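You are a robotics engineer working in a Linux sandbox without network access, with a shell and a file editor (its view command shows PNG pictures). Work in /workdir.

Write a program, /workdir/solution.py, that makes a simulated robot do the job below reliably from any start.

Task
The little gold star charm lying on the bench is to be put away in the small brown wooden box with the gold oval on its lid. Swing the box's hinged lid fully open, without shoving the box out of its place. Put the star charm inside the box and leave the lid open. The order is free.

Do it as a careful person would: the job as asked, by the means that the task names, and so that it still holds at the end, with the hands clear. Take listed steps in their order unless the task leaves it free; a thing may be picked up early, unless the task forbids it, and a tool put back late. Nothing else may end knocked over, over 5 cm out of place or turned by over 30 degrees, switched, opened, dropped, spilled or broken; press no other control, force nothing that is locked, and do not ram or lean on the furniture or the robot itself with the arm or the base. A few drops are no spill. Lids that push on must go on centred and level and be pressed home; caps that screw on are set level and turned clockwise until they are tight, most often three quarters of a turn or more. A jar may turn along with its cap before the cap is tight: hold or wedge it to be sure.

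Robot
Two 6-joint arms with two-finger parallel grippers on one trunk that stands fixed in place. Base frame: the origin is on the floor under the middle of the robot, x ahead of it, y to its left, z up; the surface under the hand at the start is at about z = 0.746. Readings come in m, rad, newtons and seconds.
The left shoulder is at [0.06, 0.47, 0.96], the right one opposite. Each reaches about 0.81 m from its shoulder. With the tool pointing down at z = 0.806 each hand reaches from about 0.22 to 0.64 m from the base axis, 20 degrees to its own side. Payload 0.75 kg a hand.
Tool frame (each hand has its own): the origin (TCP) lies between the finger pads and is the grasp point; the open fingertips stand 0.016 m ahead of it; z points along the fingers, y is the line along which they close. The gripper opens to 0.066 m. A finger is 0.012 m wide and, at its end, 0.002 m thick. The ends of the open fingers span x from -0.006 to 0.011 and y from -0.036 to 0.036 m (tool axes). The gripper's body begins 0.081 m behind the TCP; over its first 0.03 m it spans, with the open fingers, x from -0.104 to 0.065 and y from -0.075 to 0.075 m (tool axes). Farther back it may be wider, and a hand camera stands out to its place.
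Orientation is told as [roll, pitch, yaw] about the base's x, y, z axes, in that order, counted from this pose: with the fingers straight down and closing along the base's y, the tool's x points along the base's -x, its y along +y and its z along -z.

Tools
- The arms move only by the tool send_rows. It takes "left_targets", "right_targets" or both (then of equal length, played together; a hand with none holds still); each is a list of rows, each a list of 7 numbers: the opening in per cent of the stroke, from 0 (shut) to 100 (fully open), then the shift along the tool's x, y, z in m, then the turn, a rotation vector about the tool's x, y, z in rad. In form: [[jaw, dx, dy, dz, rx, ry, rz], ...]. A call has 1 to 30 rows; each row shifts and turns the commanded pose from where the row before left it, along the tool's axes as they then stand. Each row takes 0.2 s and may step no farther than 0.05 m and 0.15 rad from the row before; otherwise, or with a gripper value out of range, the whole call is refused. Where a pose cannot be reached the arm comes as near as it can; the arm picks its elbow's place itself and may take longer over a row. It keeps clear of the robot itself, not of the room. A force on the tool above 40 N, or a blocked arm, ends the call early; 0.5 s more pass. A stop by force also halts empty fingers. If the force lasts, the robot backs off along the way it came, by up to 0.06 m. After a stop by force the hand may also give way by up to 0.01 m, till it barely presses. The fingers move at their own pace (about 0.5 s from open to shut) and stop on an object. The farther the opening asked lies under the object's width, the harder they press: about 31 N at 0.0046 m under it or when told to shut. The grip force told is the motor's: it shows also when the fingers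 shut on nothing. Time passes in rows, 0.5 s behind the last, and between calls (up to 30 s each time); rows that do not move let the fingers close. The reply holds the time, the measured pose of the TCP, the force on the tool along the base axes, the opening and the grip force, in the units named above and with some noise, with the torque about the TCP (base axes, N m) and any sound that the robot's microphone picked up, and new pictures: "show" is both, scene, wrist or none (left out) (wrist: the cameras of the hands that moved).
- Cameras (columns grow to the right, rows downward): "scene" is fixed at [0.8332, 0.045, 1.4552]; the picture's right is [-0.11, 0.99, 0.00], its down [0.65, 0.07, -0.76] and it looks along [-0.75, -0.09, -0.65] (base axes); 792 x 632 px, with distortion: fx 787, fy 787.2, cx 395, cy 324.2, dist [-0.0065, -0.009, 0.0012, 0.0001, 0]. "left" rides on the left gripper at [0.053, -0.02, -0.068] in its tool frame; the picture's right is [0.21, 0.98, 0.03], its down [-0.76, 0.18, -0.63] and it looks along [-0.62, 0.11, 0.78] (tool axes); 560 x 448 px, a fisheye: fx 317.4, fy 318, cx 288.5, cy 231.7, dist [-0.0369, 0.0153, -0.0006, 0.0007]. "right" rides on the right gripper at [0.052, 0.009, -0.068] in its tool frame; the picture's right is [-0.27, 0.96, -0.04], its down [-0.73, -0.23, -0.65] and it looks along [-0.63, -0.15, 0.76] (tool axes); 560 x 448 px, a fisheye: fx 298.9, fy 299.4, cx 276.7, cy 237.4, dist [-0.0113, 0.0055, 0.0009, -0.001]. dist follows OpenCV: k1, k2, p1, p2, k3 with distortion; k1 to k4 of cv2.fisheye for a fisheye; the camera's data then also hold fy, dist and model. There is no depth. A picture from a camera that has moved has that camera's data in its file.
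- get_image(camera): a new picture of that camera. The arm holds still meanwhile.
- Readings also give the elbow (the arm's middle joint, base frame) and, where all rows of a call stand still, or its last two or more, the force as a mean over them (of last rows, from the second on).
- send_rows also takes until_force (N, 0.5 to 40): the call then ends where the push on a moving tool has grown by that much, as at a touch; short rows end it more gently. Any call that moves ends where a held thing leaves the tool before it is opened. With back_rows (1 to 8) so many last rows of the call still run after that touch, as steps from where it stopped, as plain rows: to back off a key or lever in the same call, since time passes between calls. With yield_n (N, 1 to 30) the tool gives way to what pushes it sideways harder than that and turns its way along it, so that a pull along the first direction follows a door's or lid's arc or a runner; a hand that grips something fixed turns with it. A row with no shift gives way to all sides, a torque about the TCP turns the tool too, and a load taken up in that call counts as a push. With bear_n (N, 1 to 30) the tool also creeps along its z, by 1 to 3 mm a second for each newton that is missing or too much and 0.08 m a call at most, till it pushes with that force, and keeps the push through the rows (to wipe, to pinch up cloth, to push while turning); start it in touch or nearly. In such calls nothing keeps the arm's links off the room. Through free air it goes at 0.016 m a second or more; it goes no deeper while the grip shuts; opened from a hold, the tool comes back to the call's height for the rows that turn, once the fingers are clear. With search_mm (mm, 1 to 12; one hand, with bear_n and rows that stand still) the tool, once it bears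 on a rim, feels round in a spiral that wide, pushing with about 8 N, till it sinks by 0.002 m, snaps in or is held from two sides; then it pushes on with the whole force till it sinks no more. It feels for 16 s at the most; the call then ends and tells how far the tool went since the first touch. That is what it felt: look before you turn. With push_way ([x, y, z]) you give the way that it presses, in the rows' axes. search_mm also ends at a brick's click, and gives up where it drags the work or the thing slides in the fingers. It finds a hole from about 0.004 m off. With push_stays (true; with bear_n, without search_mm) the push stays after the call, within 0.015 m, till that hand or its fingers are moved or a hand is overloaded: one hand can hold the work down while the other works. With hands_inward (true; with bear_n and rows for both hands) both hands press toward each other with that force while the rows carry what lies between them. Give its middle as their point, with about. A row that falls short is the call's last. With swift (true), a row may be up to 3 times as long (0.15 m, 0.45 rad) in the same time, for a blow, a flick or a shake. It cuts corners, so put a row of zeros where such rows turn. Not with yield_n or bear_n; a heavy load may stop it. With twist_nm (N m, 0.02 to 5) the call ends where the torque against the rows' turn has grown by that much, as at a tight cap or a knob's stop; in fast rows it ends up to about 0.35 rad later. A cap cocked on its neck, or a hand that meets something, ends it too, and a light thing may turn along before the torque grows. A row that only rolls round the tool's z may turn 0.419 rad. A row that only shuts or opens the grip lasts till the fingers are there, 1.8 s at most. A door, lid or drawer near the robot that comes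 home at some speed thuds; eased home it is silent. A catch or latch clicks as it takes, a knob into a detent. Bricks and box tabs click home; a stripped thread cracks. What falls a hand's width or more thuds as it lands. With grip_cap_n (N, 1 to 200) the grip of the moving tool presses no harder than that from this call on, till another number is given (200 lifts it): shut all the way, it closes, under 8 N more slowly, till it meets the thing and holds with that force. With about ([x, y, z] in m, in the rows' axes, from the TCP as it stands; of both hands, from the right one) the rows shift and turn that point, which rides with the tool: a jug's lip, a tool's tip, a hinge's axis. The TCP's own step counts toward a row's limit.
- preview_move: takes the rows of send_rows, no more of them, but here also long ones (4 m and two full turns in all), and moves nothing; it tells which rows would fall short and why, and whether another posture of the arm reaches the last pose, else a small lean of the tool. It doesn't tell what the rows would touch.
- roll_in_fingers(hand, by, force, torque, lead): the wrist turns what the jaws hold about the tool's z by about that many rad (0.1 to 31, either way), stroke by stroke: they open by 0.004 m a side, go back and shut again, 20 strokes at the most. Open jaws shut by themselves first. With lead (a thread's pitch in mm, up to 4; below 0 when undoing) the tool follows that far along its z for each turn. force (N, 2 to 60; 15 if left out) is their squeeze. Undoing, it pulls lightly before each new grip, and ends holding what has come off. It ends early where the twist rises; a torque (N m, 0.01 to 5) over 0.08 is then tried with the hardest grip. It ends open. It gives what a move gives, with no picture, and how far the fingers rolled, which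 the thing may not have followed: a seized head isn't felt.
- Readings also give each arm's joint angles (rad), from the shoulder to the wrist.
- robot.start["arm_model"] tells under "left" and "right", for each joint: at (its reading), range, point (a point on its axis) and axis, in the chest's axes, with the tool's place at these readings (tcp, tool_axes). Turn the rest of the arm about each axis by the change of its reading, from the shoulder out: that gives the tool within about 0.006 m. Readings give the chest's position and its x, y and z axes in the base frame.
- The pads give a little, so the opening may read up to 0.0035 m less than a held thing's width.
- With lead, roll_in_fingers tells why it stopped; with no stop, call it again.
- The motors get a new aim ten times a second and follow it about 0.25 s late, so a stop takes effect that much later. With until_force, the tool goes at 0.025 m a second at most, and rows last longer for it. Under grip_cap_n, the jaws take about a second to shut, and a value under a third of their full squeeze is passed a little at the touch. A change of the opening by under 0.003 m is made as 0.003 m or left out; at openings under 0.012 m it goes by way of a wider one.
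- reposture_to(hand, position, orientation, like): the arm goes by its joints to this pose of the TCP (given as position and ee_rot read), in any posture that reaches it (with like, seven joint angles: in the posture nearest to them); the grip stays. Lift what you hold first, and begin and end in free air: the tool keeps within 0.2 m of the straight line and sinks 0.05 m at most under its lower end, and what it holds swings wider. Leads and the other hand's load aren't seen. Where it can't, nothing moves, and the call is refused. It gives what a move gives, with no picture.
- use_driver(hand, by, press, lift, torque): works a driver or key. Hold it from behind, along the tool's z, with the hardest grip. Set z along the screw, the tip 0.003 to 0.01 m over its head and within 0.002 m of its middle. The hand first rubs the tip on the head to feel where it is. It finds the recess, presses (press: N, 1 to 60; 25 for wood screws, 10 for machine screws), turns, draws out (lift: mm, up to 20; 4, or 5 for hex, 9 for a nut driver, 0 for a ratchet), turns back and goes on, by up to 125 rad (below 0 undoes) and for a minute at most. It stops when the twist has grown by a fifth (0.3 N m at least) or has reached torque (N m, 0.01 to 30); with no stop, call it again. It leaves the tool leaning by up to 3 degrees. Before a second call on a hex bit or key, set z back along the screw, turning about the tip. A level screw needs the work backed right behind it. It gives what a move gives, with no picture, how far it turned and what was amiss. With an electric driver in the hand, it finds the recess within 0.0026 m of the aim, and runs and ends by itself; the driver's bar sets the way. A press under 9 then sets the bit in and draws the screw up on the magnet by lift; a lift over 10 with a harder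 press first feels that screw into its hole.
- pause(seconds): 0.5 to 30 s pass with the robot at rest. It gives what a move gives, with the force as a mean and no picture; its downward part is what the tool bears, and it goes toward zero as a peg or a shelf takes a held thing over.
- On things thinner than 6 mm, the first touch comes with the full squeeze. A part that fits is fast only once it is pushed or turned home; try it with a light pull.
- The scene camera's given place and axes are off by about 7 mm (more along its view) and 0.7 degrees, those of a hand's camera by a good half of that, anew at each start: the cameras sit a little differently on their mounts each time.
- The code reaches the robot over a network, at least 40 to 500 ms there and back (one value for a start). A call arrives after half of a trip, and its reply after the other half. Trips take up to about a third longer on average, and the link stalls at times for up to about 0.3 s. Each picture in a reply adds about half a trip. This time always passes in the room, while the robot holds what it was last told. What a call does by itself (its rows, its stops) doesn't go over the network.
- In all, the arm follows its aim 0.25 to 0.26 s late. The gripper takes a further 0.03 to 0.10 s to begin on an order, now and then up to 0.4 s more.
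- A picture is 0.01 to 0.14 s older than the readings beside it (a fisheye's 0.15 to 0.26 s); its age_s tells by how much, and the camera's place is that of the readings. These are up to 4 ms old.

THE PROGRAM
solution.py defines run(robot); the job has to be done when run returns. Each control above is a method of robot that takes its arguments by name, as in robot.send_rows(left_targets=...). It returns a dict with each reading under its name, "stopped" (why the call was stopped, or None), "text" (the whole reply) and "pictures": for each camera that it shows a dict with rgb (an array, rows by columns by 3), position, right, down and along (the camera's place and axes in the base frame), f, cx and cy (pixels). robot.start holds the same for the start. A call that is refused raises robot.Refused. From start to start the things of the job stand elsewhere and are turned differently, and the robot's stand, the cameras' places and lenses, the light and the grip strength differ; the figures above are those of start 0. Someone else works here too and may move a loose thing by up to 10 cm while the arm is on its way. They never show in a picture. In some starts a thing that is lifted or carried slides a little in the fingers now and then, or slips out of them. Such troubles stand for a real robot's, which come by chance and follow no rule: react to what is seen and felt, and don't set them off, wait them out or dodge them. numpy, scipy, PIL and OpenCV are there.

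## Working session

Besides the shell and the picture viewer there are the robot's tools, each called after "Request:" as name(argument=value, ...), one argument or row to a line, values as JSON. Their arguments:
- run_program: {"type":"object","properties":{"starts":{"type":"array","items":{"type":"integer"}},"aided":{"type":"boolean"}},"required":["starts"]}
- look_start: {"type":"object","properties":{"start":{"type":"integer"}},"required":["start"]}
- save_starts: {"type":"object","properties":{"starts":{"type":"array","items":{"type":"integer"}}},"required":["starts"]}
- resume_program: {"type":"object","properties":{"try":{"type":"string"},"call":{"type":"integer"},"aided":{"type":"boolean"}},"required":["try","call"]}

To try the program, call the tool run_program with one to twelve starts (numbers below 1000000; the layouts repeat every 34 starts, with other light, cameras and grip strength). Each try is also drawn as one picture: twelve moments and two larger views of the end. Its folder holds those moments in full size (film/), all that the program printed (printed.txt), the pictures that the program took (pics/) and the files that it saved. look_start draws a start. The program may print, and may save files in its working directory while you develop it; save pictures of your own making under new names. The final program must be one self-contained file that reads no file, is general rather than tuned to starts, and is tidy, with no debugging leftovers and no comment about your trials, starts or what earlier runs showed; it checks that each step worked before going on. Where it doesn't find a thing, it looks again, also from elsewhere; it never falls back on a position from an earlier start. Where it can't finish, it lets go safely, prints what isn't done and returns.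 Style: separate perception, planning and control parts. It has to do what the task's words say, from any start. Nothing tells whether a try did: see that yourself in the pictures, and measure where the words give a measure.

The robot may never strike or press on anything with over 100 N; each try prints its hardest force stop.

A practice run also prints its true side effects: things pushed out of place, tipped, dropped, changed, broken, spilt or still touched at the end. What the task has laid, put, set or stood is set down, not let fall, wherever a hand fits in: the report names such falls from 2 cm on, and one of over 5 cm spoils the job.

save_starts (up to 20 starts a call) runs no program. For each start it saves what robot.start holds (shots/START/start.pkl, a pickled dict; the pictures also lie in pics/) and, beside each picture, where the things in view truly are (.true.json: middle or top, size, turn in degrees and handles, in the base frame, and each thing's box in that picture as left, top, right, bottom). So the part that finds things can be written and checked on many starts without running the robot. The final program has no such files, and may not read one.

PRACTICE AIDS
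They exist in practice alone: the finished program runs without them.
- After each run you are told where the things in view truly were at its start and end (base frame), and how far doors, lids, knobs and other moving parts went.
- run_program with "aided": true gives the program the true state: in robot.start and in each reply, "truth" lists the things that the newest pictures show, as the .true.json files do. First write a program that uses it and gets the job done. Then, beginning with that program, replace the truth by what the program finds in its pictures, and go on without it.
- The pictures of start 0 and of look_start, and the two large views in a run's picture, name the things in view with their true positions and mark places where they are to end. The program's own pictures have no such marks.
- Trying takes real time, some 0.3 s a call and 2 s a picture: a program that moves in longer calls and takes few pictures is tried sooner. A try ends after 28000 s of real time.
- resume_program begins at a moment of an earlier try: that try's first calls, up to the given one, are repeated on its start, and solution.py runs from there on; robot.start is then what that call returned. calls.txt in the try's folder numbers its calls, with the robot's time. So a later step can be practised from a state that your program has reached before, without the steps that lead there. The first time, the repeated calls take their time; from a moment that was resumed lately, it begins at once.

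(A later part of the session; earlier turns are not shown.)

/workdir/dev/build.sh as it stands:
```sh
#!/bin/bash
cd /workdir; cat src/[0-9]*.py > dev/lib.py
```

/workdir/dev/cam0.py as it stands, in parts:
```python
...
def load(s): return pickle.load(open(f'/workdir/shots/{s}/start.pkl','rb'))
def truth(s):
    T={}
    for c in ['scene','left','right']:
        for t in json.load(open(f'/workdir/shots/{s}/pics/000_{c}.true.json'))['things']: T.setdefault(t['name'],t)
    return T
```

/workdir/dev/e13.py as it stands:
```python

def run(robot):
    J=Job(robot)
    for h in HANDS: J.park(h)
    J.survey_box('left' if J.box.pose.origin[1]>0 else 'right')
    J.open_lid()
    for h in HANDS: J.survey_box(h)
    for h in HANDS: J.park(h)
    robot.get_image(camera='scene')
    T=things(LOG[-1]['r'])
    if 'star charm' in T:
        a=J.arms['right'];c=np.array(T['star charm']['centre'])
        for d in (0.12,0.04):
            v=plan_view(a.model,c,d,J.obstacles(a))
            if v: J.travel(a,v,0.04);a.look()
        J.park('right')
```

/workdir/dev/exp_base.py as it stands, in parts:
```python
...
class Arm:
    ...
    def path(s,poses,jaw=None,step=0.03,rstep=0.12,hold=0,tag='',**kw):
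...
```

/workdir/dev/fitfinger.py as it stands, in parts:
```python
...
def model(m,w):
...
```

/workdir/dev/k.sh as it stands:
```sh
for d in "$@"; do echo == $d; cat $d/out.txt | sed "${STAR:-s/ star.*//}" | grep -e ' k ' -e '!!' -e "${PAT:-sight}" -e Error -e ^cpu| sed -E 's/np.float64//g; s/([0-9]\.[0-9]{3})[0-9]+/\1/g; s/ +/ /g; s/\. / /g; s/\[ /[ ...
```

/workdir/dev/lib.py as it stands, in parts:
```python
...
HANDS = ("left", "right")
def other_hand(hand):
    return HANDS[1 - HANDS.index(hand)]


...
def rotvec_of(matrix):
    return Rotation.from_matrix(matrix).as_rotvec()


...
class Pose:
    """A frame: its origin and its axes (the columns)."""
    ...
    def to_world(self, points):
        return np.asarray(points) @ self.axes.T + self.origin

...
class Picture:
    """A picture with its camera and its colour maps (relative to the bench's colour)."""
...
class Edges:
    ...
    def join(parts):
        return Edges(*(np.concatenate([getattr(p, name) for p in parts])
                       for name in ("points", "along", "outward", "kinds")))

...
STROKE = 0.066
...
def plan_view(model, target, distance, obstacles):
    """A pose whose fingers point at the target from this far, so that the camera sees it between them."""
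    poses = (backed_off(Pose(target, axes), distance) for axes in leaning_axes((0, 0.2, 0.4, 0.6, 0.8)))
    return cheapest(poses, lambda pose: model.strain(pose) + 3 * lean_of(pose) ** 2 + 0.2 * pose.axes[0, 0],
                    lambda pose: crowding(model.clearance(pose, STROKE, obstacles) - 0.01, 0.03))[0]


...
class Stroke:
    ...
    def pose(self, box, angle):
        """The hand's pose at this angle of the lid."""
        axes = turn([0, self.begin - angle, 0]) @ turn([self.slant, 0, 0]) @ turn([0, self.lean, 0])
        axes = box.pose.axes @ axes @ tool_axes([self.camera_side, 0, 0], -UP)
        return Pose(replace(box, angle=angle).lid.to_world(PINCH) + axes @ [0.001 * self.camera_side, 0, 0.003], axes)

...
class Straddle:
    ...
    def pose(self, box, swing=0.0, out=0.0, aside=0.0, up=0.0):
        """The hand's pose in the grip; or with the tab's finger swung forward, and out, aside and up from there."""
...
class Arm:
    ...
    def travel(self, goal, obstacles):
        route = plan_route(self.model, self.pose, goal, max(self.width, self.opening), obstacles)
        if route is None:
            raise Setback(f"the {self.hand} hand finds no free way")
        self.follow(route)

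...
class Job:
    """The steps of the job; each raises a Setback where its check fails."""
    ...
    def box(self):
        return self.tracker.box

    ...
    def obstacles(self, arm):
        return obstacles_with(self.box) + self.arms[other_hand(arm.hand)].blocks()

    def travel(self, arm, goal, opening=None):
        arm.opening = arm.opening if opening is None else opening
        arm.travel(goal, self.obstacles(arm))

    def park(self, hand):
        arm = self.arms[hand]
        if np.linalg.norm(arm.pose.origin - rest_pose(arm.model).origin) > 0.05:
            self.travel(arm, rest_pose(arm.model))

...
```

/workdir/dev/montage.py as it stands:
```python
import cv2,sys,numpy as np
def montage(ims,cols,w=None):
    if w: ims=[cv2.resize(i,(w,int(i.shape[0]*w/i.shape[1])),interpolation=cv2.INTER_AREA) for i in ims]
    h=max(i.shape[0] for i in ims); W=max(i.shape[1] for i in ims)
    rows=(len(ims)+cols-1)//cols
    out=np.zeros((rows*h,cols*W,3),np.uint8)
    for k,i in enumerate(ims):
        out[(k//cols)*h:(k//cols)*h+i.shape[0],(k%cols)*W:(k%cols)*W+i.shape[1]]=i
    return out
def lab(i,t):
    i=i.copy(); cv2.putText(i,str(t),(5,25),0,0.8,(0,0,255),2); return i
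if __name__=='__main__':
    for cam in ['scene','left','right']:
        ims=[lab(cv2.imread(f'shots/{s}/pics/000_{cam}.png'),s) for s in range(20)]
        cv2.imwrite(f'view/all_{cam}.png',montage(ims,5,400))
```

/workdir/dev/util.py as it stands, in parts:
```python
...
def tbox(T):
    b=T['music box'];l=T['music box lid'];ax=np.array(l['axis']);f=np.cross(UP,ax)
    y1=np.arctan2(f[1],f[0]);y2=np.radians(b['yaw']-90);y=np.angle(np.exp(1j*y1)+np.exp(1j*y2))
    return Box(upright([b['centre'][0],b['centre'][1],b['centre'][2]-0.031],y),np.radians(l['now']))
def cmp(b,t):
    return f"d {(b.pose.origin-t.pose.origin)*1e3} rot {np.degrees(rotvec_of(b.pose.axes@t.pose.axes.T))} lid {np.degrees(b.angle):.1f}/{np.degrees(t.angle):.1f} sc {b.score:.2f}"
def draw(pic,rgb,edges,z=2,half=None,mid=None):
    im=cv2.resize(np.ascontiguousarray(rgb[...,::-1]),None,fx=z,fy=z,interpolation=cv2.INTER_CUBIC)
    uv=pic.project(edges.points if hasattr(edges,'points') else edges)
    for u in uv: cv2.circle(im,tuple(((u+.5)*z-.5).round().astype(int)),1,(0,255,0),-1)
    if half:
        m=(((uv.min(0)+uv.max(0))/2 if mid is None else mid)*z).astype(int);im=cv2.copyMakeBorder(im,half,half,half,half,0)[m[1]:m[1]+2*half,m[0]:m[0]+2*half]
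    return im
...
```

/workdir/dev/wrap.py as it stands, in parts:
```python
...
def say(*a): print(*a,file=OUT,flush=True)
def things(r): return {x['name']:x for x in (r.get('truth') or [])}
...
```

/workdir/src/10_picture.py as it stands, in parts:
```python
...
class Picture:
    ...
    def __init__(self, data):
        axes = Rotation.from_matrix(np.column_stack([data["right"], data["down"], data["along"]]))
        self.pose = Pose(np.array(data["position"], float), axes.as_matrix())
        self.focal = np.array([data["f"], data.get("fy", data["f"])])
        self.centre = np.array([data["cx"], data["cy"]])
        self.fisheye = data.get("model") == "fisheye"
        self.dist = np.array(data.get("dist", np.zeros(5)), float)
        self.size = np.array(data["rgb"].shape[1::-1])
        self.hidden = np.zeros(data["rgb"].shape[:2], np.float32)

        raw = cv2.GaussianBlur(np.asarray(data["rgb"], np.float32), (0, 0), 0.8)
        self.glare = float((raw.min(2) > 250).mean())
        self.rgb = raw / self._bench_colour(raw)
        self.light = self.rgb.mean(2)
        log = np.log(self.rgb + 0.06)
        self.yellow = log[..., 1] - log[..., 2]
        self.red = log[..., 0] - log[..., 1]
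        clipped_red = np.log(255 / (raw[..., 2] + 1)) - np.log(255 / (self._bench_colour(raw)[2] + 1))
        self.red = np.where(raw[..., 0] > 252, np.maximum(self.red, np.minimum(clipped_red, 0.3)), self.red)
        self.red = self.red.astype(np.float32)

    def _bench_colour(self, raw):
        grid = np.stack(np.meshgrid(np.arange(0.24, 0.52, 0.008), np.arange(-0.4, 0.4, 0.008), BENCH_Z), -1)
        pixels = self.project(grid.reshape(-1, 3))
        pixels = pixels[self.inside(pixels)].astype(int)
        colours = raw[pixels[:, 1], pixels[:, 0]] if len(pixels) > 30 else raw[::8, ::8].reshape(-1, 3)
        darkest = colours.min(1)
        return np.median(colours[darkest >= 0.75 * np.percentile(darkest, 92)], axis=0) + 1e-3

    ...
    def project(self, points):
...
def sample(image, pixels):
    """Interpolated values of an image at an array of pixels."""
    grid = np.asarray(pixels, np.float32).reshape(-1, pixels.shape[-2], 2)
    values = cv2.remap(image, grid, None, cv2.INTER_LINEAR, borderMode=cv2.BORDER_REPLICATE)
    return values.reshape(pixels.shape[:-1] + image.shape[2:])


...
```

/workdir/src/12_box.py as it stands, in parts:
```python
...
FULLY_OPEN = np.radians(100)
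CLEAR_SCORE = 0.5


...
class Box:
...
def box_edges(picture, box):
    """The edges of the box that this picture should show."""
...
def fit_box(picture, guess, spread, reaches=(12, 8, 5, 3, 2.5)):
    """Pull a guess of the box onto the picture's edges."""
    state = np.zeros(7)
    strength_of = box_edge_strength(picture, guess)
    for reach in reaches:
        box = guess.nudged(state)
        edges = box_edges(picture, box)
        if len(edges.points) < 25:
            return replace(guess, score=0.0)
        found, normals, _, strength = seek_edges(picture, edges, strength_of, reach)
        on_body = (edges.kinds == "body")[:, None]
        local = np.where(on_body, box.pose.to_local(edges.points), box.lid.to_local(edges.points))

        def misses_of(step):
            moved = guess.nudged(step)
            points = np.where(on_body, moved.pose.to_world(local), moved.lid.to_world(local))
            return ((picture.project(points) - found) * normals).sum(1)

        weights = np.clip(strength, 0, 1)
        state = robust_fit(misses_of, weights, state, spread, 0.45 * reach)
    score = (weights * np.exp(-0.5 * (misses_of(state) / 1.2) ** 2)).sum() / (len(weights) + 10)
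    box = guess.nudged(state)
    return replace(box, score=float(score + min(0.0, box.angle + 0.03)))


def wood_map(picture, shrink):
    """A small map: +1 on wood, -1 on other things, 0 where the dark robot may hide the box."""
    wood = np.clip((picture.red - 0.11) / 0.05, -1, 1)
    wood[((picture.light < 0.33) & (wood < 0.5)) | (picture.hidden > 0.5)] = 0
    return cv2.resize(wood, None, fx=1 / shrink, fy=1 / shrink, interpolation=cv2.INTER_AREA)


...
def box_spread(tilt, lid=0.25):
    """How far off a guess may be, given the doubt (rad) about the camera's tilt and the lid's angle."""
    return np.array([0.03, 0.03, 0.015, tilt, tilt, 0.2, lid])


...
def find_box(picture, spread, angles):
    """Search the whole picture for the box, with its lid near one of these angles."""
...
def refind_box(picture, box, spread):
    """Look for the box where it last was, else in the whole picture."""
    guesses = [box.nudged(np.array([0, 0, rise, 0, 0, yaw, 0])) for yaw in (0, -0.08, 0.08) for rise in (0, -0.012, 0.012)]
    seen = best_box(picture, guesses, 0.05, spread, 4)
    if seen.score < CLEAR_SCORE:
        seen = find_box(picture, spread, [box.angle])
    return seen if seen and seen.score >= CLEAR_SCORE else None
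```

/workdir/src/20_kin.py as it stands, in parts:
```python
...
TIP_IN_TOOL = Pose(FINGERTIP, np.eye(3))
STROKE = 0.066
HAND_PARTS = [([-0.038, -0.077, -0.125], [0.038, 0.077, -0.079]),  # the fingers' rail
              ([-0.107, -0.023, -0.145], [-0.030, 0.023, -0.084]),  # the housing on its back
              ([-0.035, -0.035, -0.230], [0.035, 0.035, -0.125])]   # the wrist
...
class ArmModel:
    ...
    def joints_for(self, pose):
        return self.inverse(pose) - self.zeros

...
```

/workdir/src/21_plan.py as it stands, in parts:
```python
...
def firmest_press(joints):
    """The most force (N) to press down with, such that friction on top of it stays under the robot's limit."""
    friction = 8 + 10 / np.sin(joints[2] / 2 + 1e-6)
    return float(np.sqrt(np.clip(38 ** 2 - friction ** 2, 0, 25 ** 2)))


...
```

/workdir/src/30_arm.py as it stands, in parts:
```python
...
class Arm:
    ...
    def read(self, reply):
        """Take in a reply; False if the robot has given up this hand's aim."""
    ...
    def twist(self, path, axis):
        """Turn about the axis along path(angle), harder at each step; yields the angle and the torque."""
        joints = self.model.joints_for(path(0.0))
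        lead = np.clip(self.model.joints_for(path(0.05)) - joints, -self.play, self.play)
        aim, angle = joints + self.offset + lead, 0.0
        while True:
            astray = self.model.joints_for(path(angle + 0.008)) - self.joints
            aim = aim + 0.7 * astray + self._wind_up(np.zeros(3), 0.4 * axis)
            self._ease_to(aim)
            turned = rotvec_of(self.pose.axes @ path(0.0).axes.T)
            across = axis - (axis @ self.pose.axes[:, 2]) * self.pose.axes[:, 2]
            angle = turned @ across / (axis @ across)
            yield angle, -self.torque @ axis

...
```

```bash
cd /workdir && cat > dev/tw.py <<'EOF'
from util import *
D=pickle.load(open(sys.argv[1]+'/log.pkl','rb'));L=D['log'];box=tbox(things(D['start']));p0=None
np.set_printoptions(precision=1)
for i,e in enumerate(L):
    if 'twist' in e['tag'] and 'q' in e:
        h=e['h'];P=Pose(*e['pose']);p0=p0 or P;r=e['r'];o=other_hand(h);T=things(r);A=box.pose.axes
        print(i+1,f"w{r[h+'_width']*1e3:.1f} g{r[h+'_grasp_force']:.0f}",(P.origin-p0.origin)@A*1e3,np.degrees(rotvec_of(P.axes@p0.axes.T)@A),'F',(r[h+'_force']@A).round().astype(int),'T',r[h+'_wrist_torque']@A,'lead',((e['aim']-e['q'])*1e3).round().astype(int),'H',(r[o+'_force']@A).round().astype(int),T.get('music box lid',{}).get('now'))
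        q=e['q']
print(q)
EOF
python dev/tw.py runs/025_start1 | sed -E 's/ +/ /g'; python dev/tw.py runs/025_start3 | sed -E 's/ +/ /g'; python - <<'EOF'
import sys;sys.path.insert(0,'/workdir/dev')
from util import *
D=pickle.load(open('/workdir/runs/025_start0/log.pkl','rb'))
b=find_box(Picture(D['start']['pictures']['scene']),box_spread(0.01),(0.03,0.25));t=tbox(things(D['start']));print(cmp(b,t))
e=D['log'][3];p=Picture(e['r']['pictures'][e['h']]);p.hidden=e['hidden'].astype(np.float32);p.pose=Pose(*e['cam'])
f=fit_box(p,t,box_spread(0.07,0.1));print(cmp(f,t),p.glare)
cv2.imwrite('/workdir/view/a.png',np.hstack([draw(p,e['r']['pictures'][e['h']]['rgb'],box_edges(p,f),1),cv2.cvtColor(np.clip(128+127*wood_map(p,1),0,255).astype(np.uint8),cv2.COLOR_GRAY2BGR)]))
EOF
```

```text
38 w64.6 g21 [0. 0. 0.] [0. 0. 0.] F [-13 24 1] T [-0.1 -0.1 0.1] lead [-8 8 -3 -4 3 3] H [ 0 6 24] -0.0
40 w64.6 g21 [0.1 0. 0.1] [-0.2 0.4 -0.2] F [ 16 -25 -3] T [ 1.3 0.2 -0.1] lead [ -6 -41 9 -12 -12 10] H [ 1 6 25] 0.1
41 w64.6 g21 [ 0.5 -0. -0. ] [-0.5 0.1 -0.3] F [ 18 -27 -4] T [ 1.3 0.3 -0.1] lead [ -6 -43 9 -15 -13 14] H [ 2 6 24] 0.1
42 w64.6 g22 [ 0.5 -0.2 -0.4] [-1. 0.1 -0.4] F [ 19 -27 -6] T [ 1.3 0.2 -0. ] lead [ -7 -46 9 -15 -12 14] H [ 1 7 24] 0.1
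43 w64.6 g21 [ 0.6 -0.3 -0.5] [-1.3 0.2 -0.6] F [ 18 -27 -6] T [ 1.4 0.2 -0.1] lead [ -8 -52 16 -17 -18 15] H [ 2 7 23] 0.1
44 w64.8 g21 [ 0.7 -0.4 -0.5] [-1.7 -0.1 -0.6] F [ 19 -28 -9] T [ 1.4 0.2 -0. ] lead [ -8 -54 12 -20 -13 15] H [ 0 7 24] 0.1
45 w65.0 g22 [ 0.5 -0.7 -0.1] [-2.5 0.1 -0.8] F [ 12 -14 -10] T [ 0.9 -0.1 -0.1] lead [-10 -54 8 -18 -7 8] H [ 2 6 24] 0.1
47 w65.2 g22 [ 0.6 -0.7 0. ] [-2.7 -0.1 -0.8] F [ 20 -29 -11] T [ 1.4 0.2 -0.3] lead [ -9 -59 10 -24 -8 8] H [ 0 8 25] 0.1
49 w65.3 g22 [ 0.3 -0.3 1. ] [-3.1 -0.1 -0.8] F [ 22 -29 -10] T [ 1.4 0.1 -0.3] lead [ -9 -59 7 -26 -7 5] H [-1 6 24] 0.1
51 w65.4 g22 [-0.5 0.1 1.7] [-3.4 0.1 -0.8] F [ 21 -31 -11] T [ 1.5 0.1 -0.3] lead [-10 -60 4 -26 -8 3] H [-1 5 24] 0.1
53 w65.4 g21 [-0.6 0. 1.8] [-3.6 0.3 -0.8] F [ 21 -31 -11] T [ 1.5 0.1 -0.4] lead [-10 -65 10 -26 -17 3] H [ 0 5 25] 0.1
55 w65.6 g23 [-0.6 0. 2. ] [-3.9 0.4 -0.8] F [ 13 -14 -12] T [ 1. -0.2 -0.2] lead [-11 -68 11 -24 -22 -1] H [ 0 5 24] 0.1
57 w65.8 g22 [-0.4 -0.2 1.9] [-4.1 0.2 -0.7] F [ 20 -26 -11] T [ 1.4 0.4 -0.3] lead [-11 -71 13 -25 -25 -1] H [ 0 6 24] 0.1
59 w66.0 g22 [-0.3 -0.5 2.3] [-4.9 -0. -0.6] F [ 21 -27 -11] T [ 1.7 0.2 -0.5] lead [-11 -67 2 -25 -15 -3] H [ 0 5 23] 0.1
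61 w66.0 g22 [-0.3 -0.5 2.3] [-4.9 -0. -0.7] F [ 22 -30 -12] T [ 1.7 0.2 -0.4] lead [-10 -74 10 -30 -25 1] H [ 1 6 23] 0.1
[-0.9 1.1 0.8 -0.2 1.3 -1.1]
36 w64.8 g31 [0. 0. 0.] [0. 0. 0.] F [ -8 -14 -2] T [ 0.2 -0.2 -0.1] lead [ -4 -22 4 -11 3 11] H [-3 -1 25] -0.0
38 w64.8 g32 [0.2 0.4 0. ] [ 0.2 0.2 -0. ] F [ 8 6 -1] T [-0.7 0.2 0. ] lead [-2 10 -9 -9 14 -6] H [-3 -1 25] 0.1
39 w64.9 g32 [0.4 0.4 0.2] [ 0.6 0. -0. ] F [9 9 0] T [-1.4 0.3 -0.1] lead [ -3 11 -8 -10 12 -16] H [-3 -1 26] 0.4
40 w65.0 g32 [0.5 0.5 0.3] [ 0.9 -0. -0. ] F [9 9 2] T [-1.2 0.2 -0.2] lead [ -3 12 -9 -14 15 -23] H [-4 0 26] 0.6
41 w65.1 g32 [0.5 0.7 0.6] [ 1.7 -0.1 0.1] F [11 9 2] T [-1.2 0.5 -0.2] lead [ -5 12 -6 -11 7 -36] H [-4 -1 28] 1.0
42 w65.2 g32 [0.6 0.7 0.6] [2.2 0. 0.3] F [10 9 1] T [-1. 0.4 -0.4] lead [ -6 12 -6 -9 8 -43] H [-5 -1 28] 1.3
44 w65.1 g32 [0.2 0.9 0.9] [ 2.8 -0.1 1.2] F [10 6 2] T [-0.9 0.4 -0.2] lead [ -4 13 -6 -15 9 -28] H [-7 0 28] 2.3
46 w65.2 g33 [0.5 0.8 1.3] [ 3.2 -0.2 1.2] F [11 10 1] T [-1.3 0.3 -0.2] lead [ -3 13 -3 -24 4 -14] H [-6 0 28] 2.7
[-0.7 0.5 1.9 -0.3 0.6 -1.9]
d [ 8.72 -0.57  0.43] rot [0.   0.02 0.43] lid 7.8/6.6 sc 0.86
d [-0.08 -1.2   5.4 ] rot [-0.03  0.51 -1.1 ] lid 6.3/6.6 sc 0.17 0.6736288265306123
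```

View /workdir/view/a.png

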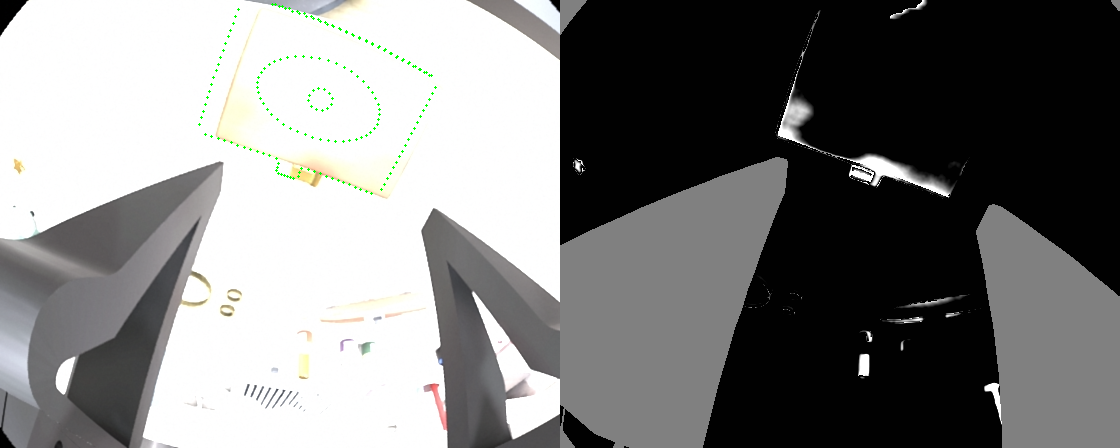

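```bash
cd /workdir && cat > dev/e14.py <<'EOF'

def run(robot):
    J=Job(robot)
    a=J.arms['left']
    def g(t):
        r=robot.get_image(camera='left')['pictures']['left'];im=r['rgb'];say(' k',t,round(im.mean(),1),round((im.min(2)>250).mean(),2),np.percentile(im,[10,30,50]),[k for k in r if k not in('rgb',)] if t=='start' else '')
    g('start')
    for h in HANDS: J.park(h)
    J.travel(a, plan_view(a.model, J.box.pose.to_world([0, 0, 0.07]), 0.11, J.obstacles(a)), STROKE)
    for i in range(4): g(i)
    robot.pause(seconds=5);g('p5');g('p5')
    robot.pause(seconds=20);g('p20')
    J.park('left');g('park');g('park');g('park')
    J.travel(a, plan_view(a.model, J.box.pose.to_world([0, 0, 0.07]), 0.11, J.obstacles(a)), STROKE)
    for i in range(3): g(i)
EOF
cat dev/lib.py dev/e14.py dev/wrap.py > solution.py; cat > dev/gl.py <<'EOF'
from util import *
import os
for d in sorted(glob.glob('runs/*')):
    o=[]
    for c in ('left','right','scene'):
        v=[]
        for f in sorted(glob.glob(f'{d}/pics/*_{c}.png'))[:7]:
            im=cv2.imread(f);v.append(f"{im.mean():.0f}/{(im.min(2)>250).mean()*100:.0f}")
        o.append(c[0]+' '+' '.join(v))
    print(d[5:],' | '.join(o))
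EOF
python dev/gl.py
```

```text
002_start6 l 134/0 106/0 118/0 126/0 113/0 111/0 110/0 | r 132/0 | s 139/5 135/4 136/4 136/4
003_start0 l 208/62 203/49 192/41 195/44 188/40 196/41 190/37 | r 124/0 123/0 122/0 102/0 123/0 121/0 113/0 | s 114/0 114/0 121/0
003_start1 l 128/0 104/0 119/0 123/0 99/0 102/0 111/0 | r 122/0 122/0 110/0 118/0 131/0 116/0 125/0 | s 111/0 107/0 113/0
004_start10 l 134/1 146/8 115/0 126/4 120/1 107/0 120/2 | r 117/0 | s 95/0 95/0 96/0 96/0 96/0 96/0 95/0
005_start16 l 137/0 112/0 115/0 120/0 107/0 | r 125/0 | s 152/1 148/1
005_start5 l 161/11 136/10 | r 111/0 | s 128/0
005_start8 l 135/0 109/0 106/0 100/0 115/1 | r 138/0 | s 140/1 135/1
006_start15 l 120/0 | r 109/0 | s 117/0
006_start16 l 137/0 112/0 111/0 | r 125/0 | s 152/1
006_start19 l 154/1 | r 126/0 | s 120/0
006_start3 l 159/11 142/12 130/9 122/2 | r 133/0 | s 134/0 142/1
006_start5 l 161/11 143/18 114/0 119/1 | r 111/0 | s 128/0 124/1
007_start10 l 134/1 146/2 129/4 107/0 118/2 | r 117/0 110/0 90/0 65/0 77/0 79/0 | s 95/0
007_start3 l 159/11 168/11 112/2 99/1 89/1 89/1 | r 133/0 121/0 127/0 129/1 128/0 | s 134/0
008_start1 l 128/0 118/0 120/0 111/0 113/0 117/0 | r 122/0 119/0 108/0 93/0 79/0 | s 111/0
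008_start10 l 134/1 146/2 129/4 117/0 114/1 | r 117/0 110/0 87/0 79/0 69/0 64/0 | s 95/0
008_start3 l 159/11 168/11 128/4 118/3 113/4 112/3 | r 133/0 121/0 129/0 117/0 123/0 | s 134/0
009_start1 l 128/0 118/0 121/0 90/0 111/0 96/0 94/0 | r 122/0 123/0 92/0 95/0 102/0 103/0 93/0 | s 111/0
009_start2 l 152/6 120/0 128/0 112/0 125/1 133/0 118/0 | r 142/0 126/0 119/0 131/0 128/0 121/0 122/0 | s 146/4
010_start1 l 128/0 | r 122/0 | s 111/0
010_start3 l 159/11 | r 133/0 | s 134/0
010_start6 l 134/0 | r 132/0 | s 139/5
011_start3 l 159/11 168/11 122/8 102/2 123/5 | r 133/0 119/0 124/0 128/0 | s 134/0
012_start1 l 128/0 118/0 119/0 110/0 118/0 | r 122/0 119/0 95/0 96/0 | s 111/0
012_start14 l 158/15 155/6 140/11 125/0 139/7 | r 121/0 129/0 114/0 121/0 | s 126/0
012_start3 l 159/11 168/11 117/5 113/6 121/5 141/16 127/5 | r 133/0 119/0 124/0 127/0 | s 134/0
013_start1 l 128/0 118/0 119/0 109/0 119/0 | r 122/0 119/0 95/0 96/0 | s 111/0
013_start15 l 120/0 117/0 107/0 102/0 | r 109/0 111/0 103/0 96/0 111/0 | s 117/0
013_start19 l 154/1 141/1 104/0 104/0 103/0 | r 126/0 120/0 107/0 108/0 | s 120/0
013_start2 l 152/6 120/0 106/0 108/0 | r 142/0 139/0 108/0 98/0 113/0 | s 146/4
014_start2 l 152/6 | r 142/0 122/0 112/0 100/0 105/0 98/0 95/0 | s 146/4
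014_start3 l 159/11 168/11 123/2 119/2 108/1 117/5 112/3 | r 133/0 | s 134/0
015_start3 l 159/11 168/11 143/15 118/0 124/0 121/0 131/4 | r 133/0 119/0 124/0 128/0 | s 134/0
016_start15 l 120/0 117/0 102/0 108/0 | r 109/0 111/0 102/0 97/0 94/0 99/0 100/0 | s 117/0
016_start3 l 159/11 168/11 131/4 122/0 131/1 128/2 136/6 | r 133/0 119/0 123/0 128/0 | s 134/0
017_start3 l 159/11 168/11 140/16 125/3 129/4 121/6 112/2 | r 133/0 119/0 110/1 109/1 | s 134/0
018_start0 l 208/62 215/68 212/60 | r 124/0 | s 114/0
018_start5 l 161/11 149/1 147/2 | r 111/0 | s 128/0
019_start11 l 125/0 116/0 110/0 | r 118/0 | s 101/0
019_start12 l 144/1 158/1 146/1 | r 123/0 | s 116/0
019_start13 l 149/0 138/0 127/0 | r 114/0 | s 136/5
019_start4 l 176/17 160/2 148/1 | r 147/2 | s 133/0
019_start7 l 115/0 115/0 101/0 | r 122/0 | s 104/0
019_start8 l 135/0 147/1 129/0 | r 138/0 | s 140/1
019_start9 l 124/0 118/0 100/0 | r 115/0 | s 111/0
020_start3 l 159/11 168/11 | r 133/0 | s 134/0
021_start3 l 159/11 168/11 116/1 119/2 | r 133/0 | s 134/0
022_start15 l 120/0 117/0 120/0 121/0 | r 109/0 111/0 113/0 105/0 90/0 99/0 93/0 | s 117/0
022_start2 l 152/6 120/0 103/0 103/0 | r 142/0 139/0 110/0 121/1 112/0 102/0 95/0 | s 146/4
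022_start3 l 159/11 168/11 160/12 153/5 165/15 131/1 132/2 | r 133/0 119/0 111/0 113/1 | s 134/0
025_start0 l 208/62 215/68 | r 124/0 | s 114/0
025_start1 l 128/0 118/0 111/0 107/0 113/0 117/0 102/0 | r 122/0 119/0 103/0 97/0 | s 111/0
025_start3 l 159/11 168/11 148/3 154/8 151/6 144/3 137/3 | r 133/0 119/0 109/0 103/0 112/0 134/0 139/0 | s 134/0 154/1
```

Request:
run_program(
  starts=[0],
  aided=true,
)

```text
start 0: the program ran to its end; ended at 53 s after 21 calls; force stops 0; side effects: none; picture: runs/026_start0/film.png
truly, at the start (base frame, m): music box lid middle [0.282, 0.133, 0.819], turned to 6.6 degrees (shut 0.0, open 100.0); star charm middle [0.416, -0.213, 0.749], turned -110.0 degrees; music box middle [0.282, 0.133, 0.777], turned 82.0 degrees; music box crank middle [0.346, 0.141, 0.776], turned to 0.5 degrees (shut 0.0, open 360.0); brush washer key middle [0.499, -0.234, 0.774], slid to -0.0 (shut 0.0, open 0.002); bangle middle [0.55, 0.029, 0.755], turned -101.0 degrees; ring dish middle [0.553, 0.047, 0.752], turned -101.0 degrees; nail drill switch middle [0.52, 0.268, 0.776], slid to 0.0 (shut 0.0, open 0.008); ring middle [0.545, 0.092, 0.753], turned -101.0 degrees; make-up brush middle [0.572, -0.076, 0.756], turned -2.0 degrees; make-up brush middle [0.571, -0.106, 0.756], turned -2.0 degrees; brush washer mat middle [0.567, -0.236, 0.78], turned to -0.0 degrees (shut 0.0, open 360.0); brush washer middle [0.553, -0.235, 0.785], turned -92.0 degrees; make-up brush middle [0.57, -0.136, 0.756], turned -2.0 degrees; nail drill middle [0.522, 0.265, 0.759], turned -62.0 degrees; ring middle [0.58, 0.085, 0.754], turned -101.0 degrees
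truly, at the end (base frame, m): 
truly, parts that move: music box lid turns from 0 (shut) to 100 (open) degrees: 6.6 at the start, 6.6 to 6.6 on the way, 6.6 at the end; music box crank turns from 0 (shut) to 360 (open) degrees: 0.5 at the start, 0.5 to 0.5 on the way, 0.5 at the end; brush washer key slides from 0 (shut) to 2 (open) mm: -0 at the start, -0 to -0 on the way, -0 at the end; nail drill switch slides from 0 (shut) to 8 (open) mm: 0 at the start, 0 to 0 on the way, 0 at the end; brush washer mat turns from 0 (shut) to 360 (open) degrees: -0 at the start, -0 to -0 on the way, -0 at the end
```

```bash
cd /workdir && bash dev/k.sh runs/028_start0
```

```text
== runs/028_start0cat: runs/028_start0/out.txt: No such file or directory
```

```bash
cd /workdir && bash dev/k.sh runs/026_start0; python - <<'EOF'
import sys;sys.path.insert(0,'/workdir/dev')
from util import *
for c in ('left','right','scene'):
    v=[(round((load(s)['pictures'][c]['rgb'].min(2)>250).mean()*100),s) for s in [*range(20),*range(34,54),*range(340,360)]]
    print(c,sorted(v)[::-1][:14])
fs=sorted(glob.glob('/workdir/runs/003_start0/pics/*left.png'))[:6]+sorted(glob.glob('/workdir/runs/018_start0/pics/*left.png'))[1:3]
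cv2.imwrite('/workdir/view/a.png',montage([cv2.imread(f) for f in fs],4,350))
EOF
```

```text
== runs/026_start0
 k 0 213.4 .67 [94 250 255] 
 k 1 213.5 .67 [94 250 255] 
 k 2 213.9 .67 [96 252 255] 
 k 3 213.6 .67 [95 250 255] 
 k p5 213.8 .67 [95 251 255] 
 k p5 216.1 .69 [102 253 255] 
 k p20 214.7 .68 [98 253 255] 
 k park 206.7 .64 [86 181 254] 
 k park 207.0 .64 [87 182 254] 
 k park 206.5 .64 [86 180 254] 
 k 0 216.9 .7 [104 254 255] 
 k 1 212.7 .67 [91 249 255] 
 k 2 215.2 .69 [98 253 255] 
cpu 2.2
left [(62, 0), (30, 341), (17, 4), (15, 14), (11, 5), (11, 3), (8, 42), (7, 46), (6, 2), (4, 344), (3, 359), (2, 47), (2, 35), (1, 357)]
right [(2, 347), (2, 4), (1, 48), (1, 35), (0, 359), (0, 358), (0, 357), (0, 356), (0, 355), (0, 354), (0, 353), (0, 352), (0, 351), (0, 350)]
scene [(6, 36), (5, 13), (5, 6), (4, 2), (3, 45), (1, 350), (1, 345), (1, 340), (1, 51), (1, 40), (1, 16), (1, 8), (0, 359), (0, 358)]
```

View /workdir/view/a.png

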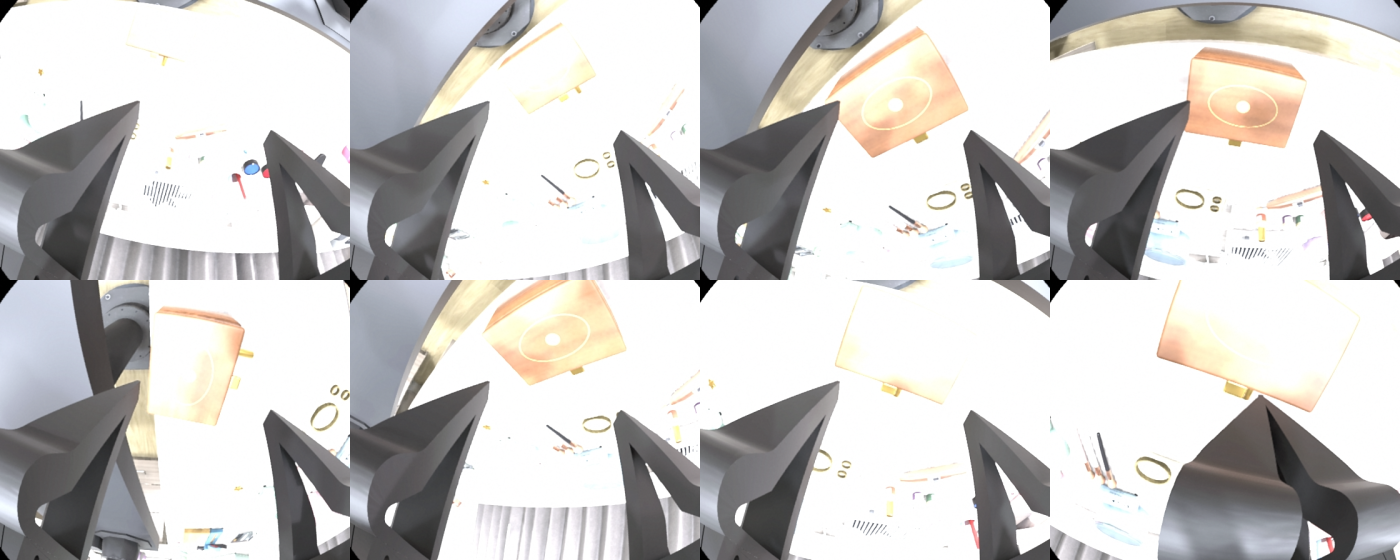

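```bash
cd /workdir && python - <<'EOF'
p='src/10_picture.py';s=open(p).read()
a=s.index("        self.glare = ");b=s.index("    def _bench_colour")
s=s[:a]+'''        bench = self._bench_colour(raw)
        self.glare = cv2.erode((raw.min(2) > 249).astype(np.float32), np.ones((7, 7), np.uint8))
        self.rgb = raw / bench
        self.light = self.rgb.mean(2)
        log = np.log(self.rgb + 0.06)
        self.yellow, self.red = log[..., 1] - log[..., 2], log[..., 0] - log[..., 1]
        blue_lack = np.minimum(3 * np.log(bench[2] / (raw[..., 2] + 1)), 0.3)  # stands in where red is overexposed
        self.red = np.where(raw[..., 0] > 251, np.maximum(self.red, blue_lack), self.red)

'''+s[b:]
open(p,'w').write(s)
p='src/12_box.py';s=open(p).read()
s=s.replace('''    score = (weights * np.exp(-0.5 * (misses_of(state) / 1.2) ** 2)).sum() / (len(weights) + 10)
''','''    expected = len(weights) + 10 - 0.7 * sample(picture.glare, picture.project(edges.points)).sum()
    score = (weights * np.exp(-0.5 * (misses_of(state) / 1.2) ** 2)).sum() / expected
''')
s=s.replace('''    wood[((picture.light < 0.33)''','''    wood[picture.glare > 0.5] = -0.1
    wood[((picture.light < 0.33)''')
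s=s.replace("0 where the dark robot may hide the box.","about 0 where the robot or glare may hide the box.")
open(p,'w').write(s)
p='src/30_arm.py';s=open(p).read()
s=s.replace('''            astray = self.model.joints_for(path(angle + 0.008)) - self.joints
''','''            pace = np.clip((FORCE_LIMIT - 6 - np.linalg.norm(self.load)) / 10, -1, 1)
            astray = self.model.joints_for(path(angle + 0.008 * pace)) - self.joints
''')
open(p,'w').write(s)
p='src/21_plan.py';s=open(p).read()
s=s.replace("38 ** 2 - friction","(FORCE_LIMIT - 2) ** 2 - friction")
open(p,'w').write(s)
p='src/20_kin.py';s=open(p).read()
s=s.replace("STROKE = 0.066\n","STROKE = 0.066\nFORCE_LIMIT = 40  # the reading at which the robot ends a move\n")
open(p,'w').write(s)
EOF
bash dev/build.sh; cat > dev/t3.py <<'EOF'
from util import *
def pics(d):
    D=pickle.load(open(d+'/log.pkl','rb'))
    for i,e in enumerate(D['log']):
        if 'cam' in e:
            p=Picture(e['r']['pictures'][e['h']]);p.hidden=e['hidden'].astype(np.float32);p.pose=Pose(*e['cam']);yield i+1,e,p
if __name__=='__main__':
  ims=[]
  for d in sys.argv[1:]:
    for i,e,p in pics(d):
        t=tbox(things(e['r']));lib.CLEAR_SCORE=0.1;f=refind_box(p,t,box_spread(0.07,0.04));print(d,i,cmp(f,t),p.red.dtype)
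        ims.append(draw(p,e['r']['pictures'][e['h']]['rgb'],box_edges(p,f),1))
  cv2.imwrite('view/a.png',montage(ims[:8],4,350))
EOF
python dev/t3.py runs/025_start0 runs/018_start0 runs/019_start4 runs/021_start3
```

```text
Traceback (most recent call last):
  File "/workdir/dev/t3.py", line 11, in <module>
    t=tbox(things(e['r']));lib.CLEAR_SCORE=0.1;f=refind_box(p,t,box_spread(0.07,0.04));print(d,i,cmp(f,t),p.red.dtype)
  File "/workdir/dev/util.py", line 8, in tbox
    b=T['music box'];l=T['music box lid'];ax=np.array(l['axis']);f=np.cross(UP,ax)
      ~^^^^^^^^^^^^^
KeyError: 'music box'
```

```bash
cd /workdir && python - <<'EOF'
p='dev/t3.py';s=open(p).read()
s=s.replace("    for i,e in enumerate(D['log']):\n","    T=things(D['start'])\n    for i,e in enumerate(D['log']):\n        T={**T,**things(e['r'])};e['T']=T\n").replace("tbox(things(e['r']))","tbox(e['T'])")
open(p,'w').write(s)
EOF
python dev/t3.py runs/025_start0 runs/018_start0 runs/019_start4 runs/021_start3
```

```text
runs/025_start0 4 d [2.71 8.17 1.8 ] rot [-0.08  1.05 -0.94] lid 6.2/6.6 sc 0.57 float32
runs/018_start0 4 d [2.69 8.26 1.75] rot [-0.02  1.12 -0.81] lid 6.3/6.6 sc 0.58 float32
runs/018_start0 6 d [-0.07 -0.65 -2.83] rot [ 0.68  0.26 -0.37] lid 6.4/6.6 sc 0.36 float32
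runs/019_start4 4 d [19.62  8.56 -0.68] rot [ 2.39 -4.25 -3.76] lid 11.6/12.0 sc 0.93 float32
runs/019_start4 6 d [-4.73 -3.51  2.43] rot [ 0.26  0.61 -1.79] lid 11.9/12.0 sc 0.90 float32
runs/021_start3 4 d [ 1.89 -6.48  1.88] rot [-1.25  0.33 -2.16] lid 0.0/-0.0 sc 0.93 float32
runs/021_start3 23 d [-8.65 -0.2  -7.07] rot [ 0.43 -0.58 -1.77] lid 1.8/-0.0 sc 0.86 float32
runs/021_start3 25 d [-5.81 -5.84 -5.71] rot [-0.54 -0.35 -0.51] lid 1.7/-0.0 sc 0.83 float32
```

```bash
cd /workdir && python - <<'EOF'
p='src/12_box.py';s=open(p).read()
s=s.replace("CLEAR_SCORE = 0.5\n","")
s=s.replace('''    if seen.score < CLEAR_SCORE:
        seen = find_box(picture, spread, [box.angle])
    return seen if seen and seen.score >= CLEAR_SCORE else None
''','''    enough = 0.52 - 0.4 * picture.glare.mean()
    if seen.score < enough:
        seen = find_box(picture, spread, [box.angle])
    return seen if seen and seen.score >= enough else None
''')
open(p,'w').write(s)
EOF
bash dev/build.sh; cat dev/lib.py dev/e13.py dev/wrap.py > solution.py; python - <<'EOF'
import sys;sys.path.insert(0,'/workdir/dev')
from util import *
ims=[]
for s in [*range(20),*range(34,54),*range(340,360)]:
    d=load(s)['pictures']['scene'];p=Picture(d);T=truth(s)
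    J={x['name']:x for x in (lambda j:j if isinstance(j,list) else j['things'])(json.load(open(f'/workdir/shots/{s}/pics/000_scene.true.json')))}
    if 'star charm' not in J: ims.append(lab(np.zeros((100,100,3),np.uint8),s));continue
    if s==0: print(J['star charm'])
    b=[v for k,v in J['star charm'].items() if isinstance(v,list) and len(v)==4][0]
    u=((b[0]+b[2])/2,(b[1]+b[3])/2)
    ims.append(cv2.resize(cv2.getRectSubPix(np.ascontiguousarray(d['rgb'][...,::-1]),(50,50),u),None,fx=2,fy=2))
cv2.imwrite('/workdir/view/a.png',montage(ims,10))
EOF
```

```text
{'name': 'star charm', 'centre': [0.416, -0.213, 0.749], 'size': [0.025, 0.027, 0.006], 'yaw': -110.0, 'tilt': 0, 'foot_top_z': [0.746, 0.752], 'box': [172, 566, 197, 590]}
```

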